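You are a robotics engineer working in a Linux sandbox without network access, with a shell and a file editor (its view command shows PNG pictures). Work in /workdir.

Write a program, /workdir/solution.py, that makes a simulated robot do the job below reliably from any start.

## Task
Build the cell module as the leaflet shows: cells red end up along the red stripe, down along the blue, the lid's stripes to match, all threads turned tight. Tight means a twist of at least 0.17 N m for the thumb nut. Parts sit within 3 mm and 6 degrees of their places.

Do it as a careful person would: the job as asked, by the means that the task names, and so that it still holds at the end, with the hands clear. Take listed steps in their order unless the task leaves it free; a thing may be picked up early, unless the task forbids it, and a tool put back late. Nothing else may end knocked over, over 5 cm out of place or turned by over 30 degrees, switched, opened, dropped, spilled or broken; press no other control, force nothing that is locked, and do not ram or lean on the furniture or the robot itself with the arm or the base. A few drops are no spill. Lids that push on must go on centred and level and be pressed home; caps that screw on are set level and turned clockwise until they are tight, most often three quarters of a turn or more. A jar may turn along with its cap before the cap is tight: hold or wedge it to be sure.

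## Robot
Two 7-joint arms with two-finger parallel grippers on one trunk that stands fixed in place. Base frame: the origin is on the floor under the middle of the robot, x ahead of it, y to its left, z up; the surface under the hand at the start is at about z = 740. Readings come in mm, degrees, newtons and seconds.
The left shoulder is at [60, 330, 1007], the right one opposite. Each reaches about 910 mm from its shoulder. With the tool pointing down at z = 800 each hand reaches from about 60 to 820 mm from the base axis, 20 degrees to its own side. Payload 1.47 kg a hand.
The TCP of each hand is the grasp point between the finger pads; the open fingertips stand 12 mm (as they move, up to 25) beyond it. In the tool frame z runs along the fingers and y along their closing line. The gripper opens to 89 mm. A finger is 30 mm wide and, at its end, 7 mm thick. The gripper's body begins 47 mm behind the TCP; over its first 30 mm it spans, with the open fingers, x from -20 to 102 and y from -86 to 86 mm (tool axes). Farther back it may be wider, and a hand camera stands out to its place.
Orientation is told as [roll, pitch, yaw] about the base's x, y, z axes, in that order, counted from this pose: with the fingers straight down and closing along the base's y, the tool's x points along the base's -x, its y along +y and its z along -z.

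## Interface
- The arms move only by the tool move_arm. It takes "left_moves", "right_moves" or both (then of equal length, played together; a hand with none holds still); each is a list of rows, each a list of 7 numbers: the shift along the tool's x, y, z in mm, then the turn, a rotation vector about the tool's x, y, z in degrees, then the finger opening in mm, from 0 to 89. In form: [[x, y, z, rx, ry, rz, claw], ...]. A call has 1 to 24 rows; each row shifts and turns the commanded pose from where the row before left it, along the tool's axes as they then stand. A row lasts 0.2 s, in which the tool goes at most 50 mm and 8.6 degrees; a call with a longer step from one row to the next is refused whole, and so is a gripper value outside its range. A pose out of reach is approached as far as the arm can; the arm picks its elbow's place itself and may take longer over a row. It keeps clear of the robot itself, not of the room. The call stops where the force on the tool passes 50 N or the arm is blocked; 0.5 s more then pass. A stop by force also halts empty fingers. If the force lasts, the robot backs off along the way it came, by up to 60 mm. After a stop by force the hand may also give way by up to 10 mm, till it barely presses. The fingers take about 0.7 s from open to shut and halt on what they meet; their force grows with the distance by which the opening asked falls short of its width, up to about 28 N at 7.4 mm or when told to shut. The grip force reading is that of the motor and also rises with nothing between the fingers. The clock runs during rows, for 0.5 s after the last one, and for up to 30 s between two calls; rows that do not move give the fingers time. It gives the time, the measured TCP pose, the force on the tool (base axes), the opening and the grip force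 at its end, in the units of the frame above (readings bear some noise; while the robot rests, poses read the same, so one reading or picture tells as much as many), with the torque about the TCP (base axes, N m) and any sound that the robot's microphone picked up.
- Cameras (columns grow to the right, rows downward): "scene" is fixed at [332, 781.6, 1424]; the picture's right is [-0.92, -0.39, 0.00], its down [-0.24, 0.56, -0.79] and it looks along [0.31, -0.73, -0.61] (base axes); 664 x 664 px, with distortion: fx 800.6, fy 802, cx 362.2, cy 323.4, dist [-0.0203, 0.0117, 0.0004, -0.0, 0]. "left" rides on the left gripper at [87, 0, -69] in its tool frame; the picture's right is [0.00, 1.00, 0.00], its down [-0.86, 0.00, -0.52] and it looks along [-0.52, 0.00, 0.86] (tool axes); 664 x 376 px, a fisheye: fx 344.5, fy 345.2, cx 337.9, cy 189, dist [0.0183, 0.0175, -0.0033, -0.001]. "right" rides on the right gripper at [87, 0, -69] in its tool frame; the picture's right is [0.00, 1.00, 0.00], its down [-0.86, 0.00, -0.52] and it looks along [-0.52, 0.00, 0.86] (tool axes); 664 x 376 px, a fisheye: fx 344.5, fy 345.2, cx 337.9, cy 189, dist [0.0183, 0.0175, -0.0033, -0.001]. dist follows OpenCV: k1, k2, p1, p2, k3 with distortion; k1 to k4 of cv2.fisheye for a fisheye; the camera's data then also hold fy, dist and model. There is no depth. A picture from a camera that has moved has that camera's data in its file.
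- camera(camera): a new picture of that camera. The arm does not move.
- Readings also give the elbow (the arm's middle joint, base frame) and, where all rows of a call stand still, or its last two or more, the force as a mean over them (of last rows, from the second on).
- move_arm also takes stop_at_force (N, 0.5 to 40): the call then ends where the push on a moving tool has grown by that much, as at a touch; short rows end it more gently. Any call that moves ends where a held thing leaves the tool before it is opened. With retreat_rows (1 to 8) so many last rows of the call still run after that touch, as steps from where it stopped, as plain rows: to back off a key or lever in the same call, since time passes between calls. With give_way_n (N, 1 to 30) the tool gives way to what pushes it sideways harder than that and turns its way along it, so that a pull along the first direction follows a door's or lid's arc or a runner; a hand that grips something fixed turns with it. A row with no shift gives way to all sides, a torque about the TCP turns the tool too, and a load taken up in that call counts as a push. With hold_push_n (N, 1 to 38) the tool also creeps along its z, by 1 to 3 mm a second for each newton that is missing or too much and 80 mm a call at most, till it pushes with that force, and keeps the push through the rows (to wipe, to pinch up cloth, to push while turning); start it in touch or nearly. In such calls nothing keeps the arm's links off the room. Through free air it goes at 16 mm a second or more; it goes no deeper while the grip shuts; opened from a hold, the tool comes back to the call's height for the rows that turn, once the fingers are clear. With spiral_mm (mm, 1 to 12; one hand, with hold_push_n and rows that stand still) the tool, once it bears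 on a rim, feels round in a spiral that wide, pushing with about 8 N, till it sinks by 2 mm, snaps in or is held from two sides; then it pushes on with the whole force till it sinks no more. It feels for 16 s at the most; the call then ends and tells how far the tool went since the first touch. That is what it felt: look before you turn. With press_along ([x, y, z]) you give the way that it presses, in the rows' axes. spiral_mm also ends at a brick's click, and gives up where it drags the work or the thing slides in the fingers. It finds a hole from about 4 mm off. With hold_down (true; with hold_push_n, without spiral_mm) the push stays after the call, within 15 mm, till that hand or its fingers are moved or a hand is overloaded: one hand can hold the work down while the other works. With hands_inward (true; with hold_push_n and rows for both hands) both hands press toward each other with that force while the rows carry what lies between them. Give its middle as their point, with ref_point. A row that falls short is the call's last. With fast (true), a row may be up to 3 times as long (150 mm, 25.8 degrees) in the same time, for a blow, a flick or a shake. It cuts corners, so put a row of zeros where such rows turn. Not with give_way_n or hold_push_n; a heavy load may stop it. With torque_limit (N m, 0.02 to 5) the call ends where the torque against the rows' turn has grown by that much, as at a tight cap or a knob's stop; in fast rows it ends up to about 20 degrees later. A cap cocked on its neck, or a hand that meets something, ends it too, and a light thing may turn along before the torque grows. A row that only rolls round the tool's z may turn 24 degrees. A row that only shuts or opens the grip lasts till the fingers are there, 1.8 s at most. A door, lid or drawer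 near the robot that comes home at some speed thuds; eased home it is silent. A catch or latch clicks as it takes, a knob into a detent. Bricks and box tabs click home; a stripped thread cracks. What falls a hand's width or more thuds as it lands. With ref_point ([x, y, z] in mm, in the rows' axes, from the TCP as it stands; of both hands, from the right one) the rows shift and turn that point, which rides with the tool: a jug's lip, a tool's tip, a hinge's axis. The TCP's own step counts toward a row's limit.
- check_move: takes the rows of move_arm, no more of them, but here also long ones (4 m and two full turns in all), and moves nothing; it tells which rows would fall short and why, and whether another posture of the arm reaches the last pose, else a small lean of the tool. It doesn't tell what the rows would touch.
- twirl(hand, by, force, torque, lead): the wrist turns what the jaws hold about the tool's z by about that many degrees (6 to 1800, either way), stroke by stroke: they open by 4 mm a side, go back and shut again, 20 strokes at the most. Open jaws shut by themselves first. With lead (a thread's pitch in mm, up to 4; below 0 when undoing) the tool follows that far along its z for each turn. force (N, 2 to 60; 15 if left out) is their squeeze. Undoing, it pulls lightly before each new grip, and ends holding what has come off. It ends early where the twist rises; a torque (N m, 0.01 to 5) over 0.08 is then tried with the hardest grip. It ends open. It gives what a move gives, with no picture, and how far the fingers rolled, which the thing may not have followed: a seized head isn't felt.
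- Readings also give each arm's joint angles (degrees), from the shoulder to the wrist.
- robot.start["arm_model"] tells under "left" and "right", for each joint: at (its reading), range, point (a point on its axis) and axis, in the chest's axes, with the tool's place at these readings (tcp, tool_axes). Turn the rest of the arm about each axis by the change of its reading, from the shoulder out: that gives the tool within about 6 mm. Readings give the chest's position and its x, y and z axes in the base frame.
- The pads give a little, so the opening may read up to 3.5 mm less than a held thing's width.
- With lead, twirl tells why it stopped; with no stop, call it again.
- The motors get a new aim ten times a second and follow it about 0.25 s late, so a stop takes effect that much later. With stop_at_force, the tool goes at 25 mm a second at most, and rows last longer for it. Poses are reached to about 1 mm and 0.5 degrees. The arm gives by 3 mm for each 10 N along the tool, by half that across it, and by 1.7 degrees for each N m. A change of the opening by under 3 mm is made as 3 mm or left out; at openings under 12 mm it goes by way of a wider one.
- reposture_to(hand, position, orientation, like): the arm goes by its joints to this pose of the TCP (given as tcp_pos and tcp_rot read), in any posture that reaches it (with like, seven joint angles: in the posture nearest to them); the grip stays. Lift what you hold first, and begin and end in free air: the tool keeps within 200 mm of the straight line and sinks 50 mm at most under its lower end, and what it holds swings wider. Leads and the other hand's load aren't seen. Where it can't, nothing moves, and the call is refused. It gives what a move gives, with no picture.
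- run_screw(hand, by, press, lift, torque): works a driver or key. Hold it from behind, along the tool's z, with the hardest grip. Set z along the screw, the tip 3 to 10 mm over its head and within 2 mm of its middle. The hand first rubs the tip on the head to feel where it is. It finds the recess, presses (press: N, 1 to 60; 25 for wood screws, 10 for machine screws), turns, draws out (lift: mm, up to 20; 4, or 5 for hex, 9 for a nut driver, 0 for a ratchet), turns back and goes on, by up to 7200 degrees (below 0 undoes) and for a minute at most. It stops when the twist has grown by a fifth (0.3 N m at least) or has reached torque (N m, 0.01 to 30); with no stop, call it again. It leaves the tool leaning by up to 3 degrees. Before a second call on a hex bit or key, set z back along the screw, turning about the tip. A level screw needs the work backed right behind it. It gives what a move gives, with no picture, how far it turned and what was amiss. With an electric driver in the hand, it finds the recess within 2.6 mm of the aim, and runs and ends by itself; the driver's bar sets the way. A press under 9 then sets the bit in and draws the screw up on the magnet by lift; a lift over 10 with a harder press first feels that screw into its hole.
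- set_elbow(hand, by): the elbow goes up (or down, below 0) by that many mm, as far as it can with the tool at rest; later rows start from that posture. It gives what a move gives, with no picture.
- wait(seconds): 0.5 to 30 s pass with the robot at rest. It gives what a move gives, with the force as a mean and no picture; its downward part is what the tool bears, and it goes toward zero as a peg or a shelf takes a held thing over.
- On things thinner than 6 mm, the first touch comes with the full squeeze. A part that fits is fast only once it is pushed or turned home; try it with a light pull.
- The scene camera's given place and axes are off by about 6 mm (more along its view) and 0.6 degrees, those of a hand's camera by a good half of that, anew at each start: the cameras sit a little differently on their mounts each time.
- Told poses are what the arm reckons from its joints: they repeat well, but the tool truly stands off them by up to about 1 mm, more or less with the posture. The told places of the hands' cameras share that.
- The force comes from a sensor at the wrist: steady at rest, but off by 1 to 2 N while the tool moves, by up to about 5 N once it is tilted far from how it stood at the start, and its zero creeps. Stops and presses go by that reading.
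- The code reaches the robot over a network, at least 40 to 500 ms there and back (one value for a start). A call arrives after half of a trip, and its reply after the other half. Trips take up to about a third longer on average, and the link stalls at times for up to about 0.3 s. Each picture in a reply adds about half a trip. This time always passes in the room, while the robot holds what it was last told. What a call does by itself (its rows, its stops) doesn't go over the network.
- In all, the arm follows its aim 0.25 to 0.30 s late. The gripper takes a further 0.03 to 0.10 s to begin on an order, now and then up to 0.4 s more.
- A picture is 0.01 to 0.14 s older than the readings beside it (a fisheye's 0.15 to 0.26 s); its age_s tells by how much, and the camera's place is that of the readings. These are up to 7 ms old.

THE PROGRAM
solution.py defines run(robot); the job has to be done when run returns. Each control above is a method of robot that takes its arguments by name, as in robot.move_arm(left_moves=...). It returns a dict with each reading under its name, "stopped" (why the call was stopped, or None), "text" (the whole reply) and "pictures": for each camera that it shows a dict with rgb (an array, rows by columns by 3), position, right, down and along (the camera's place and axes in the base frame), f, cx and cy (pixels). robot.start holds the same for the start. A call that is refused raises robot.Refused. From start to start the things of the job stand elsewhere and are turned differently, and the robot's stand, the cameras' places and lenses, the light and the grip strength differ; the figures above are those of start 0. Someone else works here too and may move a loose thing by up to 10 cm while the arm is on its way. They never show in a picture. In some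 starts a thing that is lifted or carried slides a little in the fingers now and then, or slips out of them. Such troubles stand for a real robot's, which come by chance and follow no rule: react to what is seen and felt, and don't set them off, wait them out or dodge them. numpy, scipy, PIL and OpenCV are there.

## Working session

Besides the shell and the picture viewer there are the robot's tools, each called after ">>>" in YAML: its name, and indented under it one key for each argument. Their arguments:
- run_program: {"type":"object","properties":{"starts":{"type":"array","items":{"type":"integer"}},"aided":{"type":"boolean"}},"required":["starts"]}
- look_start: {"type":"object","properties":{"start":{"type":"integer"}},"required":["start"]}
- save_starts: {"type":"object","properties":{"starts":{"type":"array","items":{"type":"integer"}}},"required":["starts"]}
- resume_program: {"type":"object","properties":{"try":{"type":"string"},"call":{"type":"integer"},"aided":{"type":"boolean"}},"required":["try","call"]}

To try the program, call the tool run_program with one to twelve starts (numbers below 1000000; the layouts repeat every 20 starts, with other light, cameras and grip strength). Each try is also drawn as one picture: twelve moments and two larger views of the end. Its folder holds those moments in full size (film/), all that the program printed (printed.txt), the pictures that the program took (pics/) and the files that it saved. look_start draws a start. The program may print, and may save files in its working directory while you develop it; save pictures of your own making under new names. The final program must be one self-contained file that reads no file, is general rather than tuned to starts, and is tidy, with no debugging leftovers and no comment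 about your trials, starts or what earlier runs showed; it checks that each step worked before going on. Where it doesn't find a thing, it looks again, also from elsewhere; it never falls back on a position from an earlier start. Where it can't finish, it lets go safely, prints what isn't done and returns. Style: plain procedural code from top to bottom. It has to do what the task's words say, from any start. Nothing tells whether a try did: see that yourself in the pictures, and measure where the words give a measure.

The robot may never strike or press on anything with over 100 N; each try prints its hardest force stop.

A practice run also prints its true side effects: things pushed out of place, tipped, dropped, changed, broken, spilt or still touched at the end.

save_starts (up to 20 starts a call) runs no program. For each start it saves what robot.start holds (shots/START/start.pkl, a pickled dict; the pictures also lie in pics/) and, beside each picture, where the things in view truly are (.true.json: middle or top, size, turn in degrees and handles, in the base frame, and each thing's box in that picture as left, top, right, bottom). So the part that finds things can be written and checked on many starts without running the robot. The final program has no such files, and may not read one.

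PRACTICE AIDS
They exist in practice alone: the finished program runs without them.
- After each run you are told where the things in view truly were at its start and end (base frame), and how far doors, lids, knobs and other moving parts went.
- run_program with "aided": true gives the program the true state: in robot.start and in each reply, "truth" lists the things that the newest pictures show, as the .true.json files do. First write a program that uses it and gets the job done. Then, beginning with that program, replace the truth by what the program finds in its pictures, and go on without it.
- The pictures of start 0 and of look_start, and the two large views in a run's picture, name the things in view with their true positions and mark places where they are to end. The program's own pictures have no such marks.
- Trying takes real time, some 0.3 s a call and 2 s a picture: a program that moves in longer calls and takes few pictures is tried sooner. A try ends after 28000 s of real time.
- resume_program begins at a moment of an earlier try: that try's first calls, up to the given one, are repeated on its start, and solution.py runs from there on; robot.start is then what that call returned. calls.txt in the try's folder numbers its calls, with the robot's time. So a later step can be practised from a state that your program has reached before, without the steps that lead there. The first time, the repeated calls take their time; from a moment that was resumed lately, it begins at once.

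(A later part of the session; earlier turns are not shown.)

```bash
cd /workdir && wc -l src/*.py && cat build.sh && cat src/p1.py src/p2.py
```

```text
   61 src/dev.py
   27 src/flip.py
   85 src/p1.py
  390 src/p2.py
  121 src/p3.py
  255 src/p4.py
  148 src/p5.py
  438 src/p6.py
 1525 total
#!/bin/bash
cd /workdir; cat src/p[1-6].py > solution.py; for f in "$@"; do cat src/$f.py >> solution.py; done; python3 -c "exec(open('/workdir/solution.py').read().replace(\"open('log.txt','w')\",'None'))" && wc -l solution.py
"""Builds the cell module: protection board, eight cells, lid, two thumb nuts.

Lengths are in mm and angles in degrees. A pose is a 4 x 4 matrix. Each part's own frame has
its origin in the middle of its underside and z up as it is built in; in the frames of the
module and of its lid the rows run along y and the red stripe lies at -x.
"""
import cv2
import numpy as np
from scipy.ndimage import map_coordinates
from scipy.spatial.transform import Rotation

TABLE = 740.0
HANDS = ("left", "right")
SIDE = {"left": 1.0, "right": -1.0}
UP = np.array([0.0, 0.0, 1.0])
DOWN = np.diag([-1.0, 1.0, -1.0])  # the axes of a tool that points down
CELLS = ("grey cell", "red cell")  # named by the end that is up
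PARTS = ("board", "grey cell", "red cell", "lid", "nut")

job = {}


# ---------------------------------------------------------------- geometry

def pose(at=(0, 0, 0), axes=np.eye(3)):
    T = np.eye(4)
    T[:3, :3], T[:3, 3] = axes, at
    return T


def turn(x=0.0, y=0.0, z=0.0):
    return Rotation.from_rotvec([x, y, z], degrees=True).as_matrix()


def nudge(x):
    return pose(x[:3], turn(*x[3:6]))


def inverse(T):
    return np.linalg.inv(T)


def carry(T, points):
    """Points of the frame T (or of each in a stack of frames) in the outer frame."""
    return np.asarray(points, float) @ T[..., :3, :3].swapaxes(-1, -2) + T[..., None, :3, 3]


def unit(v):
    return v / (np.linalg.norm(v, axis=-1, keepdims=True) + 1e-9)


def heading(v):
    return np.degrees(np.arctan2(v[..., 1], v[..., 0]))


def angle(a, b):
    return np.degrees(np.arccos(np.clip(np.sum(unit(a) * unit(b), -1), -1, 1)))


def raised(T, by):
    return pose([0, 0, by]) @ T


def spun(yaw):
    return pose(axes=turn(z=yaw))


def apart(A, B):
    return np.linalg.norm(A[:2, 3] - B[:2, 3])


def grid(*ranges):
    return np.stack(np.meshgrid(*ranges, indexing="ij"), -1).reshape(-1, len(ranges)).astype(float)


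def ring(radius, heights, n=8):
    a, z = grid(np.arange(n) * 2 * np.pi / n, np.atleast_1d(heights)).T
    return np.stack([radius * np.cos(a), radius * np.sin(a), z], 1)


def fingertip(opening):
    """How far the fingertips stand beyond the TCP."""
    return np.interp(opening, [24, 30, 50, 70, 89], [24.7, 24.5, 22.4, 18.5, 12.0])


# ---------------------------------------------------------------- pictures

WOOD, GREEN, RED, BLUE, YELLOW, SLATE, WHITE, DARK = (1 << i for i in range(8))
NEUTRAL, ANY = SLATE | WHITE | DARK, 255


def project(view, points):
    q = (points - view["eye"][:3, 3]) @ view["eye"][:3, :3]
    r = np.hypot(q[..., 0], q[..., 1]) + 1e-9
    t = np.minimum(np.arctan2(r, q[..., 2]), 1.5)
    scale = t * np.polyval(view["lens"], t * t) / r
    return q[..., :2] * scale[..., None] * view["focal"] + view["centre"]


def cast(view, pixels, z):
    """Where the rays through these pixels meet the level z."""
    q = (pixels - view["centre"]) / view["focal"]
    t = r = np.linalg.norm(q, axis=1) + 1e-9
    for _ in range(6):
        t = r / np.polyval(view["lens"], t * t)
    rays = np.c_[q * (np.sin(t) / r)[:, None], np.cos(t)] @ view["eye"][:3, :3].T
    rays = rays[rays[:, 2] < -0.3]
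    return view["eye"][:3, 3] + rays * ((z - view["eye"][2, 3]) / rays[:, 2:])


def read(image, pixels):
    u, v = np.moveaxis(np.rint(pixels).astype(int), -1, 0)
    return image[np.clip(v, 0, len(image) - 1), np.clip(u, 0, image.shape[1] - 1)]


def colours_at(view, points):
    """Colour classes where these points show; 0 outside the picture and on the fingers."""
    return read(view["classes"], project(view, points))


def cover(image, view, points, value):
    cv2.fillConvexPoly(image, cv2.convexHull(np.rint(project(view, points)).astype(np.int32)), value)


def make_view(hand, picture, tool, opening):
    """Sorts a picture's pixels into colour classes, with the table's wood as the reference."""
    u, _, vt = np.linalg.svd(np.array([picture[k] for k in ("right", "down", "along")], float).T)
    told = pose(picture["position"], u @ vt)
    view = {"hand": hand, "tool": tool, "told": told, "eye": told @ job["mount"][hand],
            "lens": np.r_[picture["dist"][3::-1], 1.0],
            "focal": np.array([picture["f"], picture["fy"]]),
            "centre": np.array([picture["cx"], picture["cy"]])}
    rgb = cv2.GaussianBlur(picture["rgb"].astype(np.float32), (0, 0), 0.7) + 2
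    some = rgb[::4, ::4].reshape(-1, 3)
    tint = -np.diff(np.log(some))
    usual, scatter = job["wood"].get(hand, (0.35, 0.25))
    wood = np.median(some[(abs(tint - usual).max(1) < scatter) & (some[:, 1] > 45)], 0)
    job["wood"].setdefault(hand, (-np.diff(np.log(wood)), 0.12))
    view["rgb"] = rgb = rgb / wood
    rg, gb = np.moveaxis(-np.diff(np.log(rgb)), -1, 0)
    light = rgb[..., 1]
    classes = np.select(
        [light < 0.22, (rg < -0.4) & (gb - rg > 0.4),
         (gb - rg > 0.25) & (gb > 0.17) & (gb + rg > -0.08) & (light > 0.36),
         (rg - gb > 0.45) & (rg > 0.1), (gb < -0.6) & (gb - rg < -0.1), rg + gb > -0.3,
         (rg + gb < -0.78) & (light < 1.1), light > 0.7],
        [DARK, GREEN, YELLOW, RED, BLUE, WOOD, SLATE, WHITE], DARK).astype(np.uint8)
    tip, gap = fingertip(opening), opening / 2 - 0.3
    for box in (grid([-16, 16], [gap, gap + 8], [tip + 1, tip - 40]),
                grid([-16, 16], [gap + 2, gap + 14], [tip - 9, tip - 40]),
                grid([-9, 15], [gap + 3, gap + 26], [tip - 34, tip - 55])):
        for side in (-1, 1):
            cover(classes, view, carry(tool, box * [1, side, 1]), 0)
    classes[[0, -1]] = classes[:, [0, -1]] = 0
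    view["classes"] = classes
    return view


# ---------------------------------------------------------------- finding things by their colours

def mark(points, colours, normals=None):
    return points, colours, normals


def sheet(across, up):
    x, s = grid(across, up).T
    return np.stack([s / 2, x, s * np.sqrt(0.75)], 1)


WRAP = mark(ring(9.2, [38, 48, 58], 12), GREEN, ring(1, [0, 0, 0], 12))
# points on each thing and the colours that they have; a point with a normal counts if it faces the eye
MARKS = {
    "frame": [mark(grid([-43], [0, -40, -20, 20, 40], [8]), RED),
              mark(np.r_[grid([-56, 56], [-50, -25, 0, 25, 50], [3]),
                         grid([-50, -35, 35, 50], [-89, 89], [3])], NEUTRAL),
              mark(grid([-20, 20], [-66, -56, 56, 66], [7]), NEUTRAL)],
    "leaflet": [mark(sheet([0, -200, -130, -65, 65, 130, 200], [14]), NEUTRAL),
                mark(sheet(np.linspace(-200, 200, 9), [40, 120]), ANY - WOOD)],
    "board": [mark(grid([0], [0, -7, 7, -3.5, 3.5], [41.5]), NEUTRAL),
              mark(grid([0], [-36, -28, -20, 20, 28, 36], [33]), BLUE),
              mark(grid([-3, 3], [-32, -16, 16, 32], [24]), BLUE, grid([-1, 1], [0] * 4, [0]))],
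    "grey cell": [mark(np.r_[ring(3, 65, 4), ring(6, 65)], WHITE), WRAP],
    "red cell": [mark(ring(6, 65), RED), WRAP],
    "lid": [mark(grid([0, -5, 5], [0, -12, 12], [23]), YELLOW),
            mark(grid([-34, -24], [-42, -23, 0, 23, 42], [5]), RED),
            mark(grid([34, 24], [-42, -23, 0, 23, 42], [5]), BLUE),
            mark(grid([-35, -20, 20, 35], [-66, -52, 52, 66], [5]), NEUTRAL)],
    "nut": [mark(ring(8.5, 13, 12), YELLOW)],
}
# points beside each thing while it stands free
AROUND = {
    "frame": [mark(np.r_[grid([-67, 67], [-80, -40, 0, 40, 80], [0]),
                         grid([-50, -25, 25, 50], [-101, 101], [0])], ANY - NEUTRAL)],
    "leaflet": [mark(grid([-12], np.linspace(-200, 200, 9), [0]), WOOD),
                mark(grid([0, 15], [-235, 235], [0]), WOOD)],
    "board": [mark(grid([-7, 7], [-34, -20, 20, 34], [42]), ANY - BLUE, grid([1, -1], [0] * 4, [0.4])),
              mark(grid([0], [-45, 45], [38, 42]), ANY - BLUE)],
    "grey cell": [mark(ring(12, 65, 12), ANY - WHITE)],
    "red cell": [mark(ring(12, 65, 12), ANY - RED)],
    "lid": [],
    "nut": [mark(ring(16, 13, 12), ANY - YELLOW, ring(-1, 1.0, 12)),
            mark(ring(18, 0, 12), ANY - YELLOW, ring(1, 1.0, 12))],
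}


def facing(view, poses, points, normals, least):
    """Which of the points, given in the base frame for each pose, are turned toward the eye."""
    if normals is None:
        return np.ones(points.shape[:2], bool)
    outward = unit(np.asarray(normals, float)) @ poses[:, :3, :3].swapaxes(1, 2)
    return np.sum(outward * unit(view["eye"][:3, 3] - points), -1) > least


def match(views, marks, poses, benefit):
    """For each pose, from 0 to 1: how well the marks fall on the colours that they should have.
    A point that no picture shows counts as much as benefit."""
    score = np.ones(len(poses))
    for i, (points, colours, normals) in enumerate(marks):
        alive = np.flatnonzero(score > 0.3)
        world = carry(poses[alive], points)
        wanted = seen = hits = 0
        for view in views:
            faces = facing(view, poses[alive], world, normals, 0.3)
            found = colours_at(view, world) * faces
            wanted = np.maximum(wanted, faces.sum(1))
            seen, hits = seen + (found > 0).sum(1), hits + (found & colours > 0).sum(1)
        if i == 0:
            score[alive] *= hits / np.maximum(seen, 0.7 * len(points))
        else:
            hidden = np.maximum(wanted - seen, 0)
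            score[alive] *= (hits + benefit * hidden + 1) / (seen + hidden + 1)
    return score


def shows(views, kind, T):
    """How well the pictures show a part at the pose T, give or take a little."""
    near = np.array([pose(shift) @ T for shift in grid([-1.5, 0, 1.5], [-1.5, 0, 1.5], [-3, 0, 3])])
    return match(views, MARKS[kind][:1] if kind in CELLS else MARKS[kind], near, 0.85).max()


def scan(views, kind, rests, step, allowed, spacing):
    """Things of this kind, best first; rests are the ways in which one may lie."""
    marks = MARKS[kind] + AROUND[kind]
    anchor, colours = marks[0][0][:1], marks[0][1]
    pixels = [np.argwhere(view["classes"][::2, ::2] & colours)[:, ::-1] * 2.0 for view in views]
    poses, seeds = [], {}
    for rest in rests:
        offset = carry(rest, anchor)[0]
        z = round(offset[2])
        if z not in seeds:
            spots = np.concatenate([cast(view, p, z) for view, p in zip(views, pixels)])[:, :2]
            seeds[z] = np.unique(np.rint(spots[allowed(spots)] / step), axis=0) * step
        poses.append(np.tile(rest, (len(seeds[z]), 1, 1)))
        poses[-1][:, :2, 3] = seeds[z] - offset[:2]
    poses = np.concatenate(poses)
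    score = match(views, marks, poses, 0.45 if kind in PARTS else 0.85)
    found = []
    while len(score) and score.max() > 0.5:
        best = poses[score.argmax()].copy()
        near = np.linalg.norm(poses[:, :2, 3] - best[:2, 3], axis=1) < spacing
        peak = near & (score > 0.93 * score.max()) & (angle(poses[:, :3, 0], best[:3, 0]) < 20)
        best[:3, 3] = poses[peak, :3, 3].mean(0)
        best[:3, :3] = Rotation.from_matrix(poses[peak, :3, :3]).mean().as_matrix()
        found.append({"kind": kind, "pose": best, "score": score.max(), "askew": False})
        score[near] = 0
    return found


def upright(height, yaws=(0,)):
    return [pose([0, 0, TABLE + height], turn(z=yaw)) for yaw in yaws]


def within(T, spots, x0, x1, half):
    local = (spots - T[:2, 3]) @ T[:2, :2]
    return (local[..., 0] > x0) & (local[..., 0] < x1) & (abs(local[..., 1]) < half)


def leaflets():
    return [T for kind, T in job["fixtures"] if kind == "leaflet"]


def on_bench(spots):
    """Which of these x, y lie in the work area and not under or behind the leaflet."""
    good = (spots[..., 0] > 220) & (spots[..., 0] < 1000) & (abs(spots[..., 1]) < 620)
    for T in leaflets():
        good &= ~within(T, spots, -3, 600, 225)
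    return good


# ---------------------------------------------------------------- keeping stock of the loose parts

# kind: ways to stand, step of the search, least distance between two
SEARCH = {"lid": (upright(0, range(0, 360, 4)), 3, 60), "board": (upright(3, range(0, 180, 3)), 1.5, 50),
          "red cell": (upright(3), 1.5, 16), "grey cell": (upright(3), 1.5, 16), "nut": (upright(0), 1.5, 20)}
# where the parts go in the frame; a nut's seat is at the start of its thread
SEATS = {"board": [pose([0, 0, 7])], "lid": [pose([0, 0, 72])], "nut": [pose([0, y, 83]) for y in (-61, 61)],
         "grey cell": [pose([27, y, 7]) for y in (-34.5, -11.5, 11.5, 34.5)],
         "red cell": [pose([-27, y, 7]) for y in (-34.5, -11.5, 11.5, 34.5)]}


def alike(kind):
    return CELLS if kind in CELLS else (kind,)


def free_seats(kind):
    return [seat for seat in SEATS[kind]
            if not any(k == kind and apart(seat, taken) < 1 for k, taken in job["built"])]


def missing(kind):
    return len(free_seats(kind)) - len(known(kind))


def known(*kinds):
    return [thing for thing in job["things"] if thing["kind"] in kinds]


def forget(things):
    job["things"] = [t for t in job["things"] if not any(t is thing for thing in things)]


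def everything(hand, leave_out=None):
    """Kind and pose of each known thing."""
    frame = job["frame"][hand]
    return ([("frame", frame), *job["fixtures"]] + [(kind, frame @ seat) for kind, seat in job["built"]]
            + [(t["kind"], t["pose"]) for t in job["things"] if t is not leave_out])


def loose_place(kind, spots):
    """Which of these x, y a part that stands free may have: on the bench, off the frame and the lid."""
    frame = job["frame"][job["hand"]]
    good = on_bench(spots) & ~within(frame, spots, -58, 58, 92)
    good &= np.linalg.norm(spots - frame[:2, 3], axis=-1) < 600
    for lid in known("lid") if kind != "lid" else ():
        good &= ~within(lid["pose"], spots, -46, 46, 76)
    return good


def sight(view, thing):
    """The line from the thing's top to the eye."""
    return view["eye"][:3, 3] - carry(thing["pose"], MARKS[thing["kind"]][0][0]).mean(0)


def in_plain_view(view, thing):
    top = carry(thing["pose"], MARKS[thing["kind"]][0][0])
    margin = top.mean(0) + ring(16, 0)
    return angle(sight(view, thing), UP) < 45 and colours_at(view, np.r_[top, margin]).all()


def take_stock(view):
    """Brings the list of standing parts up to date with a picture; a better view of one counts more."""
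    for kind, (rests, step, spacing) in SEARCH.items():
        if not any(free_seats(k) for k in alike(kind)):
            forget(known(kind))
            continue
        found = scan([view], kind, rests, step, lambda spots: loose_place(kind, spots), spacing)
        forget([old for old in known(kind) if not old["askew"] and in_plain_view(view, old)
                and all(apart(old["pose"], new["pose"]) > spacing for new in found)])
        for new in found:
            ray = sight(view, new)
            behind = (view["eye"][:3, 3] - ray * (view["eye"][2, 3] - TABLE) / ray[2])[:2]
            if new["score"] < 0.78 or angle(ray, UP) > 56 or (kind == "board" and not loose_place(kind, behind)):
                continue
            new["doubt"] = ray @ ray / ray[2] / new["score"] ** 4
            twins = [old for old in known(kind) if apart(old["pose"], new["pose"]) < spacing + 15 * old["askew"]]
            if all(not old["askew"] and (new["doubt"] < 1.3 * old["doubt"] or in_plain_view(view, old)
                                         and apart(old["pose"], new["pose"]) > 8) for old in twins):
                forget(twins)
                job["things"].append(new)
    forget([t for t in job["things"] if not t["askew"] and not loose_place(t["kind"], t["pose"][:2, 3])])


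def cell_blocks():
    """The poses that the wooden block may have, told by the cells that stand in its holes."""
    holes = grid([-60, -20, 20, 60], [-26, 26], [0])
    cells = np.array([cell["pose"][:3, 3] * [1, 1, 0] + TABLE * UP for cell in known(*CELLS)]).reshape(-1, 3)
    poses = np.array([pose(cell, turn(z=yaw)) @ pose(-hole)
                      for cell in cells for hole in holes for yaw in range(0, 180, 3)]).reshape(-1, 4, 4)
    misses = np.linalg.norm(carry(poses, holes)[:, :, None] - cells, axis=-1).min(1)
    score = np.exp(-(misses / 8) ** 2).sum(1)
    found = []
    for i in np.argsort(-score):
        if score[i] > max(score.max() - 0.3, 2.5) and all(apart(poses[i], T) > 15 for T in found):
            found.append(poses[i])
    return found


# ---------------------------------------------------------------- finding what has fallen

def cell_skin(top, bottom):
    return [mark(ring(9.2, [1, 14, 26, 39, 51, 64], 12), GREEN, ring(1, [0] * 6, 12)),
            mark(ring(6, 65), top, [UP]), mark(ring(6, 0), bottom, [-UP])]


# marks that hold however a part lies; the first has its telling colour
SKIN = {
    "board": [mark(grid([-3, 3], np.linspace(-38, 38, 7), [1, 12, 23, 34]), BLUE, grid([-1, 1], [0] * 28, [0])),
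              mark(grid([0], np.linspace(-9, 9, 6), [42]), WHITE, [UP]),
              mark(grid([0], np.linspace(-9, 9, 6), [0]), BLUE | DARK, [-UP])],
    "grey cell": cell_skin(ANY - RED - GREEN, RED | DARK),
    "red cell": cell_skin(RED | DARK, ANY - RED - GREEN),
    "lid": [mark(grid([-7, 0, 7], [-14, 0, 14], [7, 22]), YELLOW), *MARKS["lid"][1:],
            mark(grid([-41, 41], [-71, -60, 60, 71], [5]), NEUTRAL)],
    "nut": [mark(ring(11.7, [0.5, 12.5], 16), YELLOW)],
}
MIDDLE = {"board": 17.5, "grey cell": 32.5, "red cell": 32.5, "lid": 14, "nut": 6.5}
# colour: the kinds that show it, and the corners of the piece that does
PATCHES = {GREEN: [(CELLS, ring(11.5, [0, 65], 12))],
           BLUE: [(("board",), grid([-5, 5], [-41, 41], [0, 42])), (("lid",), grid([18, 40], [-49, 49], [5])),
                  (("frame",), grid([37, 49], [-48, 48], [8]))],
           YELLOW: [(("nut",), ring(14, [0, 14])), (("lid",), grid([-10, 10], [-18, 18], [5, 24]))]}


def upside_down(kind):
    return pose([0, 0, 2 * MIDDLE[kind]], turn(y=180))


def corners(kind, T):
    return carry(T, np.concatenate([points for points, _, _ in SKIN[kind]]))


def evidence(view, colours):
    """1 where the picture shows these colours, a half where it is hidden or a known thing has them."""
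    claimed = np.zeros_like(view["classes"])
    things = everything(view["hand"])
    for kinds, points in PATCHES.get(colours, ()):
        for T in (T for kind, T in things if kind in kinds):
            cover(claimed, view, carry(T, points), 1)
    for T in (T for kind, T in things if kind in CELLS and colours == GREEN and T[2, 2] > 0.95):
        cover(claimed, view, carry(T, ring(7, 65)), 0)
    return np.float32((view["classes"] & colours > 0) * (1 - 0.5 * claimed) + 0.5 * (view["classes"] == 0))


def strays(view, kind):
    """Spots where the picture shows this kind's colour and no known thing explains it."""
    mask = cv2.morphologyEx(np.uint8(evidence(view, SKIN[kind][0][1]) > 0.9), cv2.MORPH_OPEN, np.ones((3, 3)))
    _, _, stats, centres = cv2.connectedComponentsWithStats(mask)
    return [spot for i in np.argsort(-stats[1:, 4]) + 1 for spot in cast(view, centres[[i]], TABLE + 15)
            if on_bench(spot[:2]) and stats[i, 4] * np.sum(((spot - view["eye"][:3, 3]) / view["focal"][0]) ** 2) > 100]


def locate(views, kind, spot):
    """The pose near the spot, however tilted, that best explains the pictures, and its score.
    Random poses are tried, and the best of them are shaken less and less."""
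    dice, foot = np.random.default_rng(0), pose([0, 0, -MIDDLE[kind]])
    levels = [[cv2.GaussianBlur(evidence(view, colours), (0, 0), 1) for view in views]
              for _, colours, _ in SKIN[kind]]

    def score(poses):
        total = count = sunk = 0
        for i, (points, _, normals) in enumerate(SKIN[kind]):
            world = carry(poses, points)
            sunk = np.maximum(sunk, TABLE - 1 - world[..., 2].min(1))
            for view, level in zip(views, levels[i]):
                faces = facing(view, poses, world, normals, 0.3 if i else 0)
                total, count = total + (read(level, project(view, world)) * faces).sum(1), count + faces.sum(1)
        return total / count - 0.03 * sunk

    def shaken(poses, shift, tilt):
        steps = np.tile(np.eye(4), (len(poses), 1, 1))
        steps[:, :3, 3] = dice.normal(0, shift, (len(poses), 3))
        steps[:, :3, :3] = Rotation.from_rotvec(dice.normal(0, tilt, (len(poses), 3)), degrees=True).as_matrix()
        return poses @ inverse(foot) @ steps @ foot

    points = grid(range(-90, 91, 5), range(-90, 91, 5), range(3, 112, 4)) + [*spot[:2], TABLE]
    seeds = points[np.argsort(-sum(read(level, project(view, points)) for view, level in zip(views, levels[0])))]
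    poses = shaken(np.array([pose(seeds[i % 150], turn(z=dice.uniform(0, 360)) @ turn(y=tilt)) @ foot
                             for i, tilt in enumerate(dice.choice([0, 0, 90, 90, 90], 4000))]), 2, 15)
    for size in np.geomspace(6, 0.25, 14):
        best = poses[np.argsort(-score(poses))[:30]]
        poses = np.r_[best, best @ upside_down(kind), shaken(np.repeat(best, 25, 0), size, 2 * size)]
    scores = score(poses)
    return poses[scores.argmax()], scores.max()
```

```bash
cd /workdir && cat src/p3.py src/p4.py
```

```text
# ---------------------------------------------------------------- measuring things by their edges

# cue: weights of red, green and blue, and a ceiling; it is higher inside an edge than outside
CUES = {"red": ([0.86, -1.36, 0.5], 9), "blue": ([-1, 0, 1], 9), "not wood": ([-1, 0, 1], 0.7),
        "yellow": ([0, 1, -1], 9), "light": ([0.5, 0, 0.5], 9), "dark": ([-0.5, -0.5, -0.5], 9)}
# so many edge points at least agree where a picture truly shows the part
AGREEING = {"board": 20, "grey cell": 12, "red cell": 24, "lid": 35, "nut": 27}


def line(a, b, outward, cue, n=12):
    along = np.subtract(b, a)
    points = a + (np.arange(n)[:, None] + 0.5) / n * along
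    return points, np.tile(unit(along), (n, 1)), np.tile(outward, (n, 1)), cue


def circle(centre, radius, cue, n=24):
    outward = ring(1, 0, n)
    return centre + radius * outward, np.cross([0, 0, 1], outward), outward, cue


def box(half_x, half_y, low, high, eye, cue, n=12, x=0):
    """The outline of a box: its lower edge where a side faces the eye, else its upper edge."""
    edges = []
    for outward in ring(1, 0, 4):
        middle = outward * [half_x, half_y, 0] + [x, 0, 0]
        middle[2] = low if outward @ (eye - middle) > 0 else high
        along = 0.92 * np.cross([0, 0, 1], outward) * [half_x, half_y, 0]
        edges.append(line(middle - along, middle + along, outward, cue, n))
    return edges


def edges_of(shape, eye):
    if shape == "nest":
        return box(60, 94, 0, 3, eye, "not wood", 24)
    if shape == "frame":
        edges = [circle(seat[:3, 3] + 13 * UP, 9.85, "dark", 16) for kind in CELLS for seat in SEATS[kind]]
        for side, cue in ((-1, "red"), (1, "blue")):
            edges.append(line([46 * side, -44, 8], [46 * side, 44, 8], [side, 0, 0], cue, 24))
            edges += [line([41.5 * side, 46 * end, 8], [45 * side, 46 * end, 8], [0, end, 0], cue, 5)
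                      for end in (-1, 1)]
        return edges
    if shape == "board":
        return box(3, 39, 0, 35, eye, "blue") + box(3, 11, 36, 42, eye, "light", 8)
    if shape == "lid":
        return (box(42, 72, 0, 5, eye, "not wood") + box(8, 15.5, 5, 23, eye, "yellow", 8)
                + box(8, 46, 5, 5, eye, "red", x=-29) + box(8, 46, 5, 5, eye, "blue", x=29))
    if shape == "nut":
        return [circle([0, 0, 13], 12.1, "yellow", 32), circle([0, 0, 13], 3.4, "dark")]
    if shape == "red cell":
        return [circle([0, 0, 65], 8.4, "red"), circle([0, 0, 65], 3.45, "light")]
    return [circle([0, 0, 65], 7.85, "light", 40)]


def find_edges(view, T, shape, window):
    """Looks across each edge of the shape for the strongest step of its cue."""
    found = [(np.zeros((0, 3)), np.zeros((0, 2)), np.zeros((0, 2)))]
    steps = np.arange(-window - 1, window + 1.1, 0.5)
    for points, along, outward, cue in edges_of(shape, carry(inverse(T), view["eye"][None, :3, 3])[0]):
        pixels, ahead, aside = (project(view, carry(T, points + 0.2 * d)) for d in (0, along, outward))
        across = unit((ahead - pixels)[:, ::-1] * [1, -1])
        across *= np.sign(np.sum(across * (aside - pixels), 1))[:, None]
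        probe = pixels[:, None] + steps[:, None] * across[:, None]
        if cue not in view:
            view[cue] = np.minimum(view["rgb"] @ np.float32(CUES[cue][0]), CUES[cue][1])
        level = map_coordinates(view[cue], [probe[..., 1], probe[..., 0]], order=1, mode="nearest")
        drop = level[:, :-2] - level[:, 2:]
        k = drop[:, 1:-1].argmax(1) + 1
        before, peak, after = (drop[np.arange(len(k)), k + d] for d in (-1, 0, 1))
        offset = steps[k + 1] + 0.25 * (before - after) / np.minimum(before - 2 * peak + after, -1e-6)
        good = (peak > 0.015) & (peak >= before) & (peak >= after) & (read(view["classes"], pixels) > 0)
        found.append((points[good], (pixels + offset[:, None] * across)[good], across[good]))
    return [np.concatenate(column) for column in zip(*found)]


def fit_edges(model, spread, windows, x=None):
    """Fits x, expected within spread of zero, so that model(x), a list of (view, pose, shape),
    lies on the edges in the pictures. Gives x and, for each entry, how many edge points agree."""
    x = np.zeros(len(spread)) if x is None else x
    firmness = 1 / np.square(spread)
    for window in windows:
        found = [find_edges(*item, window) for item in model(x)]

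        def misfit(x):
            return np.concatenate([np.sum((project(view, carry(T, points)) - pixels) * across, 1)
                                   for (view, T, _), (points, pixels, across) in zip(model(x), found)])

        for _ in range(3):
            r = misfit(x)
            J = np.stack([(misfit(x + 1e-3 * d) - r) / 1e-3 for d in np.eye(len(x))], 1)
            weight = 1 / (1 + (4 * r / window) ** 2)
            x = x - np.linalg.solve(J.T @ (J * weight[:, None]) + np.diag(firmness),
                                    J.T @ (weight * r) + firmness * x)
    ends = np.cumsum([len(points) for points, _, _ in found])
    return x, [int(part.sum()) for part in np.split(abs(misfit(x)) < 1, ends[:-1])]


def measure(views, T, shape, spread, windows=(6, 4, 2, 2)):
    """The pose T made to fit the pictures; spread tells how far it may be off, in its own axes."""
    x, agreeing = fit_edges(lambda x: [(v, T @ nudge(x), shape) for v in views], spread, windows)
    return T @ nudge(x), agreeing


def leeway(kind, rise):
    """How far a standing part may be from where its colours put it."""
    return [3, 3, rise, 0.01, 0.01, 3 if kind in ("board", "lid") else 0.01]


def fit_mount(views, frame):
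    """The camera's true seat on its mount and the frame's pose, from views on all sides of it."""
    def model(x, shapes):
        seen = [dict(view, eye=view["told"] @ nudge(x[:6])) for view in views]
        poses = {"nest": frame @ pose(x[6:9], turn(z=x[9]))}
        poses["frame"] = poses["nest"] @ pose([x[10], x[11], 0], turn(z=x[12]))
        return [(view, poses[shape], shape) for view in seen for shape in shapes]

    spread = [5, 5, 5, 0.6, 0.6, 0.6, 10, 10, 3, 4, 0.7, 0.7, 0.5]
    x, _ = fit_edges(lambda x: model(x, ["nest"]), spread, (22, 12, 6, 3))
    x, agreeing = fit_edges(lambda x: model(x, ["nest", "frame"]), spread, (4, 3, 2, 2), x)
    return nudge(x[:6]), model(x, ["frame"])[0][1], sum(agreeing)


# ---------------------------------------------------------------- reach and room

SAFE = TABLE + 108  # what travels above this level clears the studs and every part
TOUCH = 200  # the cost of a pose in which the hand touches something
# upright blocks in a thing's frame: x, y, half x, half y, rounding, top
BLOCKS = {"board": [(0, 0, 3, 39, 0, 42)],
          "grey cell": [(0, 0, 0, 0, 9.2, 65)],
          "red cell": [(0, 0, 0, 0, 9.2, 65)],
          "lid": [(0, 0, 42, 72, 0, 5), (0, 0, 8, 16, 0, 23)],
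          "nut": [(0, 0, 0, 0, 12, 13)],
          "board rest": [(0, 0, 25, 30, 0, 5), (0, 0, 11, 30, 0, 17)],
          "cell block": [(0, 0, 82, 46, 0, 22)],
          "frame": [(0, 0, 60, 94, 0, 3), (0, 0, 47, 72, 0, 8)]
          + [(x, y, 13, 13, 0, 12) for x in (-42, 42) for y in (-67, 67)]
          + [(x, 0, 11.5, 47, 0, 20) for x in (-27.5, 27.5)] + [(0, y, 7, 6, 0, 34) for y in (-38, 38)]
          + [(0, y, 0, 0, r, top) for y in (-61, 61) for r, top in ((6.5, 72), (3, 93))],
          "leaflet": [(100 + x / 2, 0, 100 - x / 2, 210, 8, 1.73 * (x + 20)) for x in range(0, 140, 19)]}


def shoulder(hand):
    return np.array([60, 330 * SIDE[hand], 1007])


def wrist_of(hand, T):
    """For tool poses, with the elbow up: the wrist as seen from the shoulder, the forearm's
    direction, and the direction in which the flange is offset from the wrist."""
    z = T[..., :3, 2]
    wrist = flange = T[..., :3, 3] - 246.8 * z - shoulder(hand)
    for _ in range(4):
        span = np.linalg.norm(wrist, axis=-1, keepdims=True)
        bend = np.arccos(np.clip((351.2 ** 2 + span ** 2 - 297.7 ** 2) / (702.4 * span), -1, 1))
        slope = np.arcsin(wrist[..., 2:] / span) - bend - np.radians(12.75)
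        forearm = unit(wrist * [1, 1, 0]) * np.cos(slope) + np.sin(slope) * UP
        offset = unit(forearm - z * np.sum(forearm * z, -1, keepdims=True))
        wrist = flange - 76 * offset
    return wrist, forearm, offset


def spare_reach(hand, T):
    """How much farther the arm could stretch at these tool poses; below zero also where the
    wrist would be straight or near the stop of its last joint."""
    wrist, forearm, offset = wrist_of(hand, T)
    free = ((angle(forearm, T[..., :3, 2]) > 18) & (angle(offset, wrist * [1, 1, 0]) < 75)
            & (angle(T[..., :3, 0], -offset) > 17) & (angle(T[..., :3, 2], -UP) < 68))
    return np.where(free, 648.8 - np.linalg.norm(wrist, axis=-1), -1)


def tool_yaw(hand, T):
    """The tool's turn about the vertical, counted on from the stop of the last joint."""
    wrist, _, offset = wrist_of(hand, T)
    x, y, z = np.moveaxis(T[..., :3, :3], -1, 0)
    roll = np.degrees(np.arctan2(np.sum(offset * y, -1), -np.sum(offset * x, -1)))
    rough = heading(wrist) + (-roll) % 360
    level_x = x + (z - UP) * x[..., 2:] / (1 - z[..., 2:])
    return rough + (heading(-level_x) - rough + 180) % 360 - 180


def gripper_points(shut, opened):
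    """Points on the hand, for fingers anywhere between two openings, and a margin for each."""
    tip, inner, outer = fingertip(opened), shut / 2, opened / 2
    across = np.linspace(-15, 15, 9)
    finger = np.r_[grid(across, np.linspace(inner, outer + 7, 4), [tip]),
                   grid(across, [outer + 10], [tip - 5]), grid(across, [outer + 12.5], [tip - 10]),
                   grid([-15, 15], [inner, outer + 2, outer + 7], tip - np.arange(4, 40, 5)),
                   grid([-15, 15], [outer + 12.5], tip - np.arange(14, 40, 5))]
    link = np.linspace([0, outer + 10, tip - 44], [0, 52 + opened / 3, -40 - opened / 3], 6)
    bulk = np.r_[link, link * [1, -1, 1], grid(range(-20, 21, 10), range(-45, 46, 10), [-50]),
                 grid([-55, -43], range(-30, 31, 12), [-80]),
                 grid(range(70, 104, 11), range(-18, 19, 12), [-65]), ring(48, range(-100, -260, -25), 10)]
    points = np.r_[finger, finger * [1, -1, 1], bulk]
    return points, np.where(np.arange(len(points)) < 2 * len(finger), 0.0, 10.0)


def blocks_of(kind, T):
    """A thing as upright blocks: pose, half x, half y, rounding, level of the top."""
    if T[2, 2] > 0.99:
        return [(T @ pose([x, y, 0]), *size, T[2, 3] + top) for x, y, *size, top in BLOCKS[kind]]
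    axes = turn(z=heading(T[:3, 1 if kind in ("board", "lid") else 2]))
    points = corners(kind, T) @ axes
    low, high = points.min(0), points.max(0)
    return [(pose(axes @ (low + high) / 2, axes), *(high - low)[:2] / 2, 0, high[2])]


def obstacles(leave_out=None):
    """The bench and all known things on it."""
    return [(np.eye(4), 2000, 2000, 0, TABLE - 3)] + [
        block for thing in everything(job["hand"], leave_out) for block in blocks_of(*thing)]


def gaps(points, block):
    """How far each point is from the block; below zero inside it."""
    T, half_x, half_y, rounding, top = block
    outside = abs((points[..., :2] - T[:2, 3]) @ T[:2, :2]) - [half_x, half_y]
    beside = np.linalg.norm(np.maximum(outside, 0), axis=-1) + np.minimum(outside.max(-1), 0) - rounding
    above = points[..., 2] - top
    return np.hypot(np.maximum(beside, 0), np.maximum(above, 0)) + np.minimum(np.maximum(beside, above), 0)


def crowding(tools, shut, opened, blocks):
    """A cost for each tool pose that grows as the hand nears things."""
    points, margin = gripper_points(shut, opened)
    points = carry(tools, points)
    cost = np.zeros(len(tools))
    for block in blocks:
        near = np.flatnonzero(gaps(tools[:, :3, 3] * [1, 1, 0], block) < 130 + 200 * (1 + tools[:, 2, 2]))
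        low = points[near, :, 2].min(0, initial=np.inf) < block[-1] + 25
        gap = np.min(gaps(points[near][:, low], block) - margin[low], -1, initial=99)
        cost[near] += np.where(gap > 0.5, 25 * np.exp(-abs(gap) / 2.5) + 3 * np.exp(-abs(gap) / 12),
                               TOUCH - 30 * gap)
    return cost


def tool_costs(tools, rise, shut, opened, leave_out=None):
    """For each hand, the cost of going straight down to each tool pose from rise above it.
    Poses like those that have failed cost more."""
    spare = {h: np.minimum(spare_reach(h, tools), spare_reach(h, raised(tools, rise))) for h in HANDS}
    useful = np.maximum(*spare.values()) > 7
    room = np.full(useful.shape, np.inf)
    room[useful] = crowding(tools[useful], shut, opened, obstacles(leave_out))
    for failed in job["failed"]:
        unlike = np.linalg.norm((tools - failed)[..., :3, :] * [30, 30, 30, 1], axis=(-2, -1))
        room += 25 * np.exp(-unlike / 15)
    return {h: np.where(spare[h] > 7, room + 12 * np.exp(-abs(spare[h]) / 12), np.inf) for h in HANDS}


# ---------------------------------------------------------------- choosing grips

# width in the fingers, opening to take and to let go, height of the fingertips over the underside
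HOLD = {"board": (6, 26, 16, 25), "grey cell": (18.4, 31, 24, 46), "red cell": (18.4, 31, 24, 46),
        "lid": (16, 34, 26, 7), "nut": (24, 40, 32, 3)}
# a part on its side: half its thickness, its turns about its own z, and the ways to hold it there,
# each with the fingers' yaw, width, opening and shifts from the middle
SIDE_HOLD = {"board": (3, (0, 180), [(0, 78, 89, (0, -8, 8)), (90, 38, 58, (0, -26, 26))]),
             "nut": (12, range(0, 360, 15), [(0, 24, 36, (0,))]), "lid": (0, (), []),
             **dict.fromkeys(CELLS, (9.2, range(0, 360, 15), [(0, 18.4, 30, (0, -12, 12, -24, 24)),
                                                           (90, 65, 80, (0, -9, 9))]))}


def finger_grip(lean, shift, level, width):
    """The tool over the origin, closing along y and leaning about that line, its lowest corner at level."""
    axes, low_side = DOWN @ turn(y=lean), 1 if lean >= 0 else -1
    corner = [low_side * (15 - abs(lean) / 4) + shift, 0, level]
    return pose(corner + axes @ [15 * low_side, 0, -fingertip(width)], axes)


def grips(kind):
    """Tool poses in the frame of a standing part, by lean and shift (first axis) and by yaw, with
    their costs. Leaning lets the hand reach farther with the part upright."""
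    yaws = np.array([spun(yaw) for yaw in ((90, 270) if kind in ("board", "lid") else range(0, 360, 15))])
    options = grid(range(-15, 36, 5), (0, -3, 3)) if kind in CELLS else grid(range(-20, 26, 5), (0,))
    lean, shift = options.T
    poses = np.array([yaws @ finger_grip(*option, HOLD[kind][3], HOLD[kind][0]) for option in options])
    return poses, 0.35 * abs(lean) + 0.012 * lean ** 2 + 0.7 * abs(shift) + 2 * (lean < 0)


def lowest(kind, T):
    return T[2, 3] if T[2, 2] > 0.9999 else corners(kind, T)[:, 2].min()


def grip_costs(kind, T, opened, leave_out=None):
    return tool_costs(T @ grips(kind)[0], SAFE - T[2, 3], HOLD[kind][0], opened, leave_out)


def plan_building(thing, take, seat, put):
    """The best hand and grip for a thing, given the grips' costs where it stands and at its seat."""
    kind = thing["kind"]
    poses, costs = grips(kind)
    best = {"cost": np.inf}
    for hand in HANDS:
        start, end = (tool_yaw(hand, T @ poses) for T in (thing["pose"], job["frame"][hand] @ seat))
        total = costs[:, None, None] + take[hand][:, :, None] + put[hand][:, None, :]
        total += 0.015 * abs(start[:, :, None] - end[:, None, :]) + 1.5 * (hand != job["hand"])
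        total += 20 * (1 - thing["score"])
        if kind == "lid":
            total[:, [0, 1], [1, 0]] = np.inf
        option, first, last = np.unravel_index(total.argmin(), total.shape)
        if total.min() < best["cost"]:
            best = {"cost": total.min(), "thing": thing, "hand": hand, "grip": poses[option, first],
                    "hold": HOLD[kind][:3], "spin": poses[option, last] @ inverse(poses[option, first])}
    return best


def free_spots(kind):
    """A few places on bare wood with room all round, each with a cost; between the hands is best."""
    frame = job["frame"][job["hand"]]
    spots = grid(range(300, 700, 20), range(-320, 321, 20), [frame[2, 3]])
    room = np.min([gaps(spots - 9 * UP, block) for block in obstacles()[1:]], 0)
    around = spots[:, None] + np.r_[ring(30, 0), ring(70, 0), ring(110, 0), ring(150, 0)]
    bare = np.any([read((view["classes"] == WOOD) & (view["rgb"][..., 1] > 0.5), project(view, around))
                   for view in job["overview"]], 0)
    bare |= np.any([gaps(around - 9 * UP, block) < 25 for block in obstacles()[1:]], 0)
    cost = (0.03 * np.hypot(spots[:, 0] - 480, spots[:, 1]) + 200 * (1 - bare.mean(1))
            + 0.1 * np.maximum(130 - room, 0) + 10 * np.maximum((100 if kind == "lid" else 58) - room, 0))
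    found = []
    for i in np.argsort(cost):
        if len(found) < 5 and all(np.linalg.norm(spots[i] - spot) > 70 for spot, _ in found):
            found.append((spots[i], cost[i]))
    return found


def plan_setting_down(hand, kind, grip, hold, lying, spots):
    """The cost and the pose of the best free place for a part in this grip. The part is stood up
    if the grip allows it; else it is laid so that it can be stood up with the next grip."""
    standing = angle(grip[:3, 2], -UP) < 50
    if not standing and lying is None:
        return np.inf, None
    places = np.array([pose(spot) @ spun(yaw) for spot, _ in spots for yaw in range(0, 360, 15)])
    costs = np.repeat([cost for _, cost in spots], 24)
    if not standing:
        _, width, opened, _ = SIDE_HOLD[kind][2][0]
        again = tool_costs(places @ spun(180) @ finger_grip(55, 0, 1.5, width), SAFE - TABLE, width, opened)
        places, costs = places @ lying, costs + 40 + np.minimum(*again.values())
    costs = costs + tool_costs(places @ grip, SAFE - TABLE, hold[0], hold[2])[hand]
    return costs.min(), places[costs.argmin()]


def grip_sets(thing):
    """All grips on a thing, in sets: tool poses in its frame, their costs, the widths, and for grips
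    from the side the part's pose when it is laid down."""
    kind = thing["kind"]
    poses, costs = grips(kind)
    sets = [(poses.reshape(-1, 4, 4), np.repeat(costs, poses.shape[1]), HOLD[kind][:3], None)]
    half, rolls, holds = SIDE_HOLD[kind]
    for roll in rolls if thing["askew"] else ():
        side = spun(roll) @ pose([-half, 0, MIDDLE[kind]], turn(y=90))
        for yaw, width, opened, shifts in holds:
            options = grid((yaw, yaw + 180), (-45, -30, -15, 0, 15, 30, 45, 55, 65), shifts)
            poses = np.array([side @ spun(y) @ finger_grip(lean, shift, min(half / 4, 1.5), width)
                              for y, lean, shift in options])
            costs = 0.1 * abs(options[:, 1]) + 0.3 * abs(options[:, 2]) + 0.05 * yaw
            sets.append((poses, costs, (width, opened, opened), inverse(side)))
    return sets


def plan_setting_aside(thing):
    """The best hand and grip to take a thing from where it is to a free place."""
    kind, T = thing["kind"], thing["pose"]
    options = []
    for poses, costs, hold, lying in grip_sets(thing):
        tools = T @ poses
        slant = np.degrees(np.arcsin(np.clip(abs(tools[:, 2, 1]), 0, 1)))
        fit = np.flatnonzero(slant < 40)
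        takes = tool_costs(tools[fit], SAFE - lowest(kind, T), *hold[:2], thing)
        for hand in HANDS:
            total = takes[hand] + (costs + 0.4 * slant)[fit] + 5 * (hand != job["hand"])
            options += [{"cost": cost, "thing": thing, "hand": hand, "grip": grip, "hold": hold, "lying": lying}
                        for cost, grip in zip(total, poses[fit]) if cost < 3 * TOUCH]
    options.sort(key=lambda step: step["cost"] + 40 * (angle(step["grip"][:3, 2], -UP) > 50))
    spots = free_spots(kind)
    for step in options[:20]:
        cost, step["place"] = plan_setting_down(step["hand"], kind, step["grip"], step["hold"], step["lying"], spots)
        step["cost"] += cost
    return min(options[:20], key=lambda step: step["cost"], default={"cost": np.inf})
```

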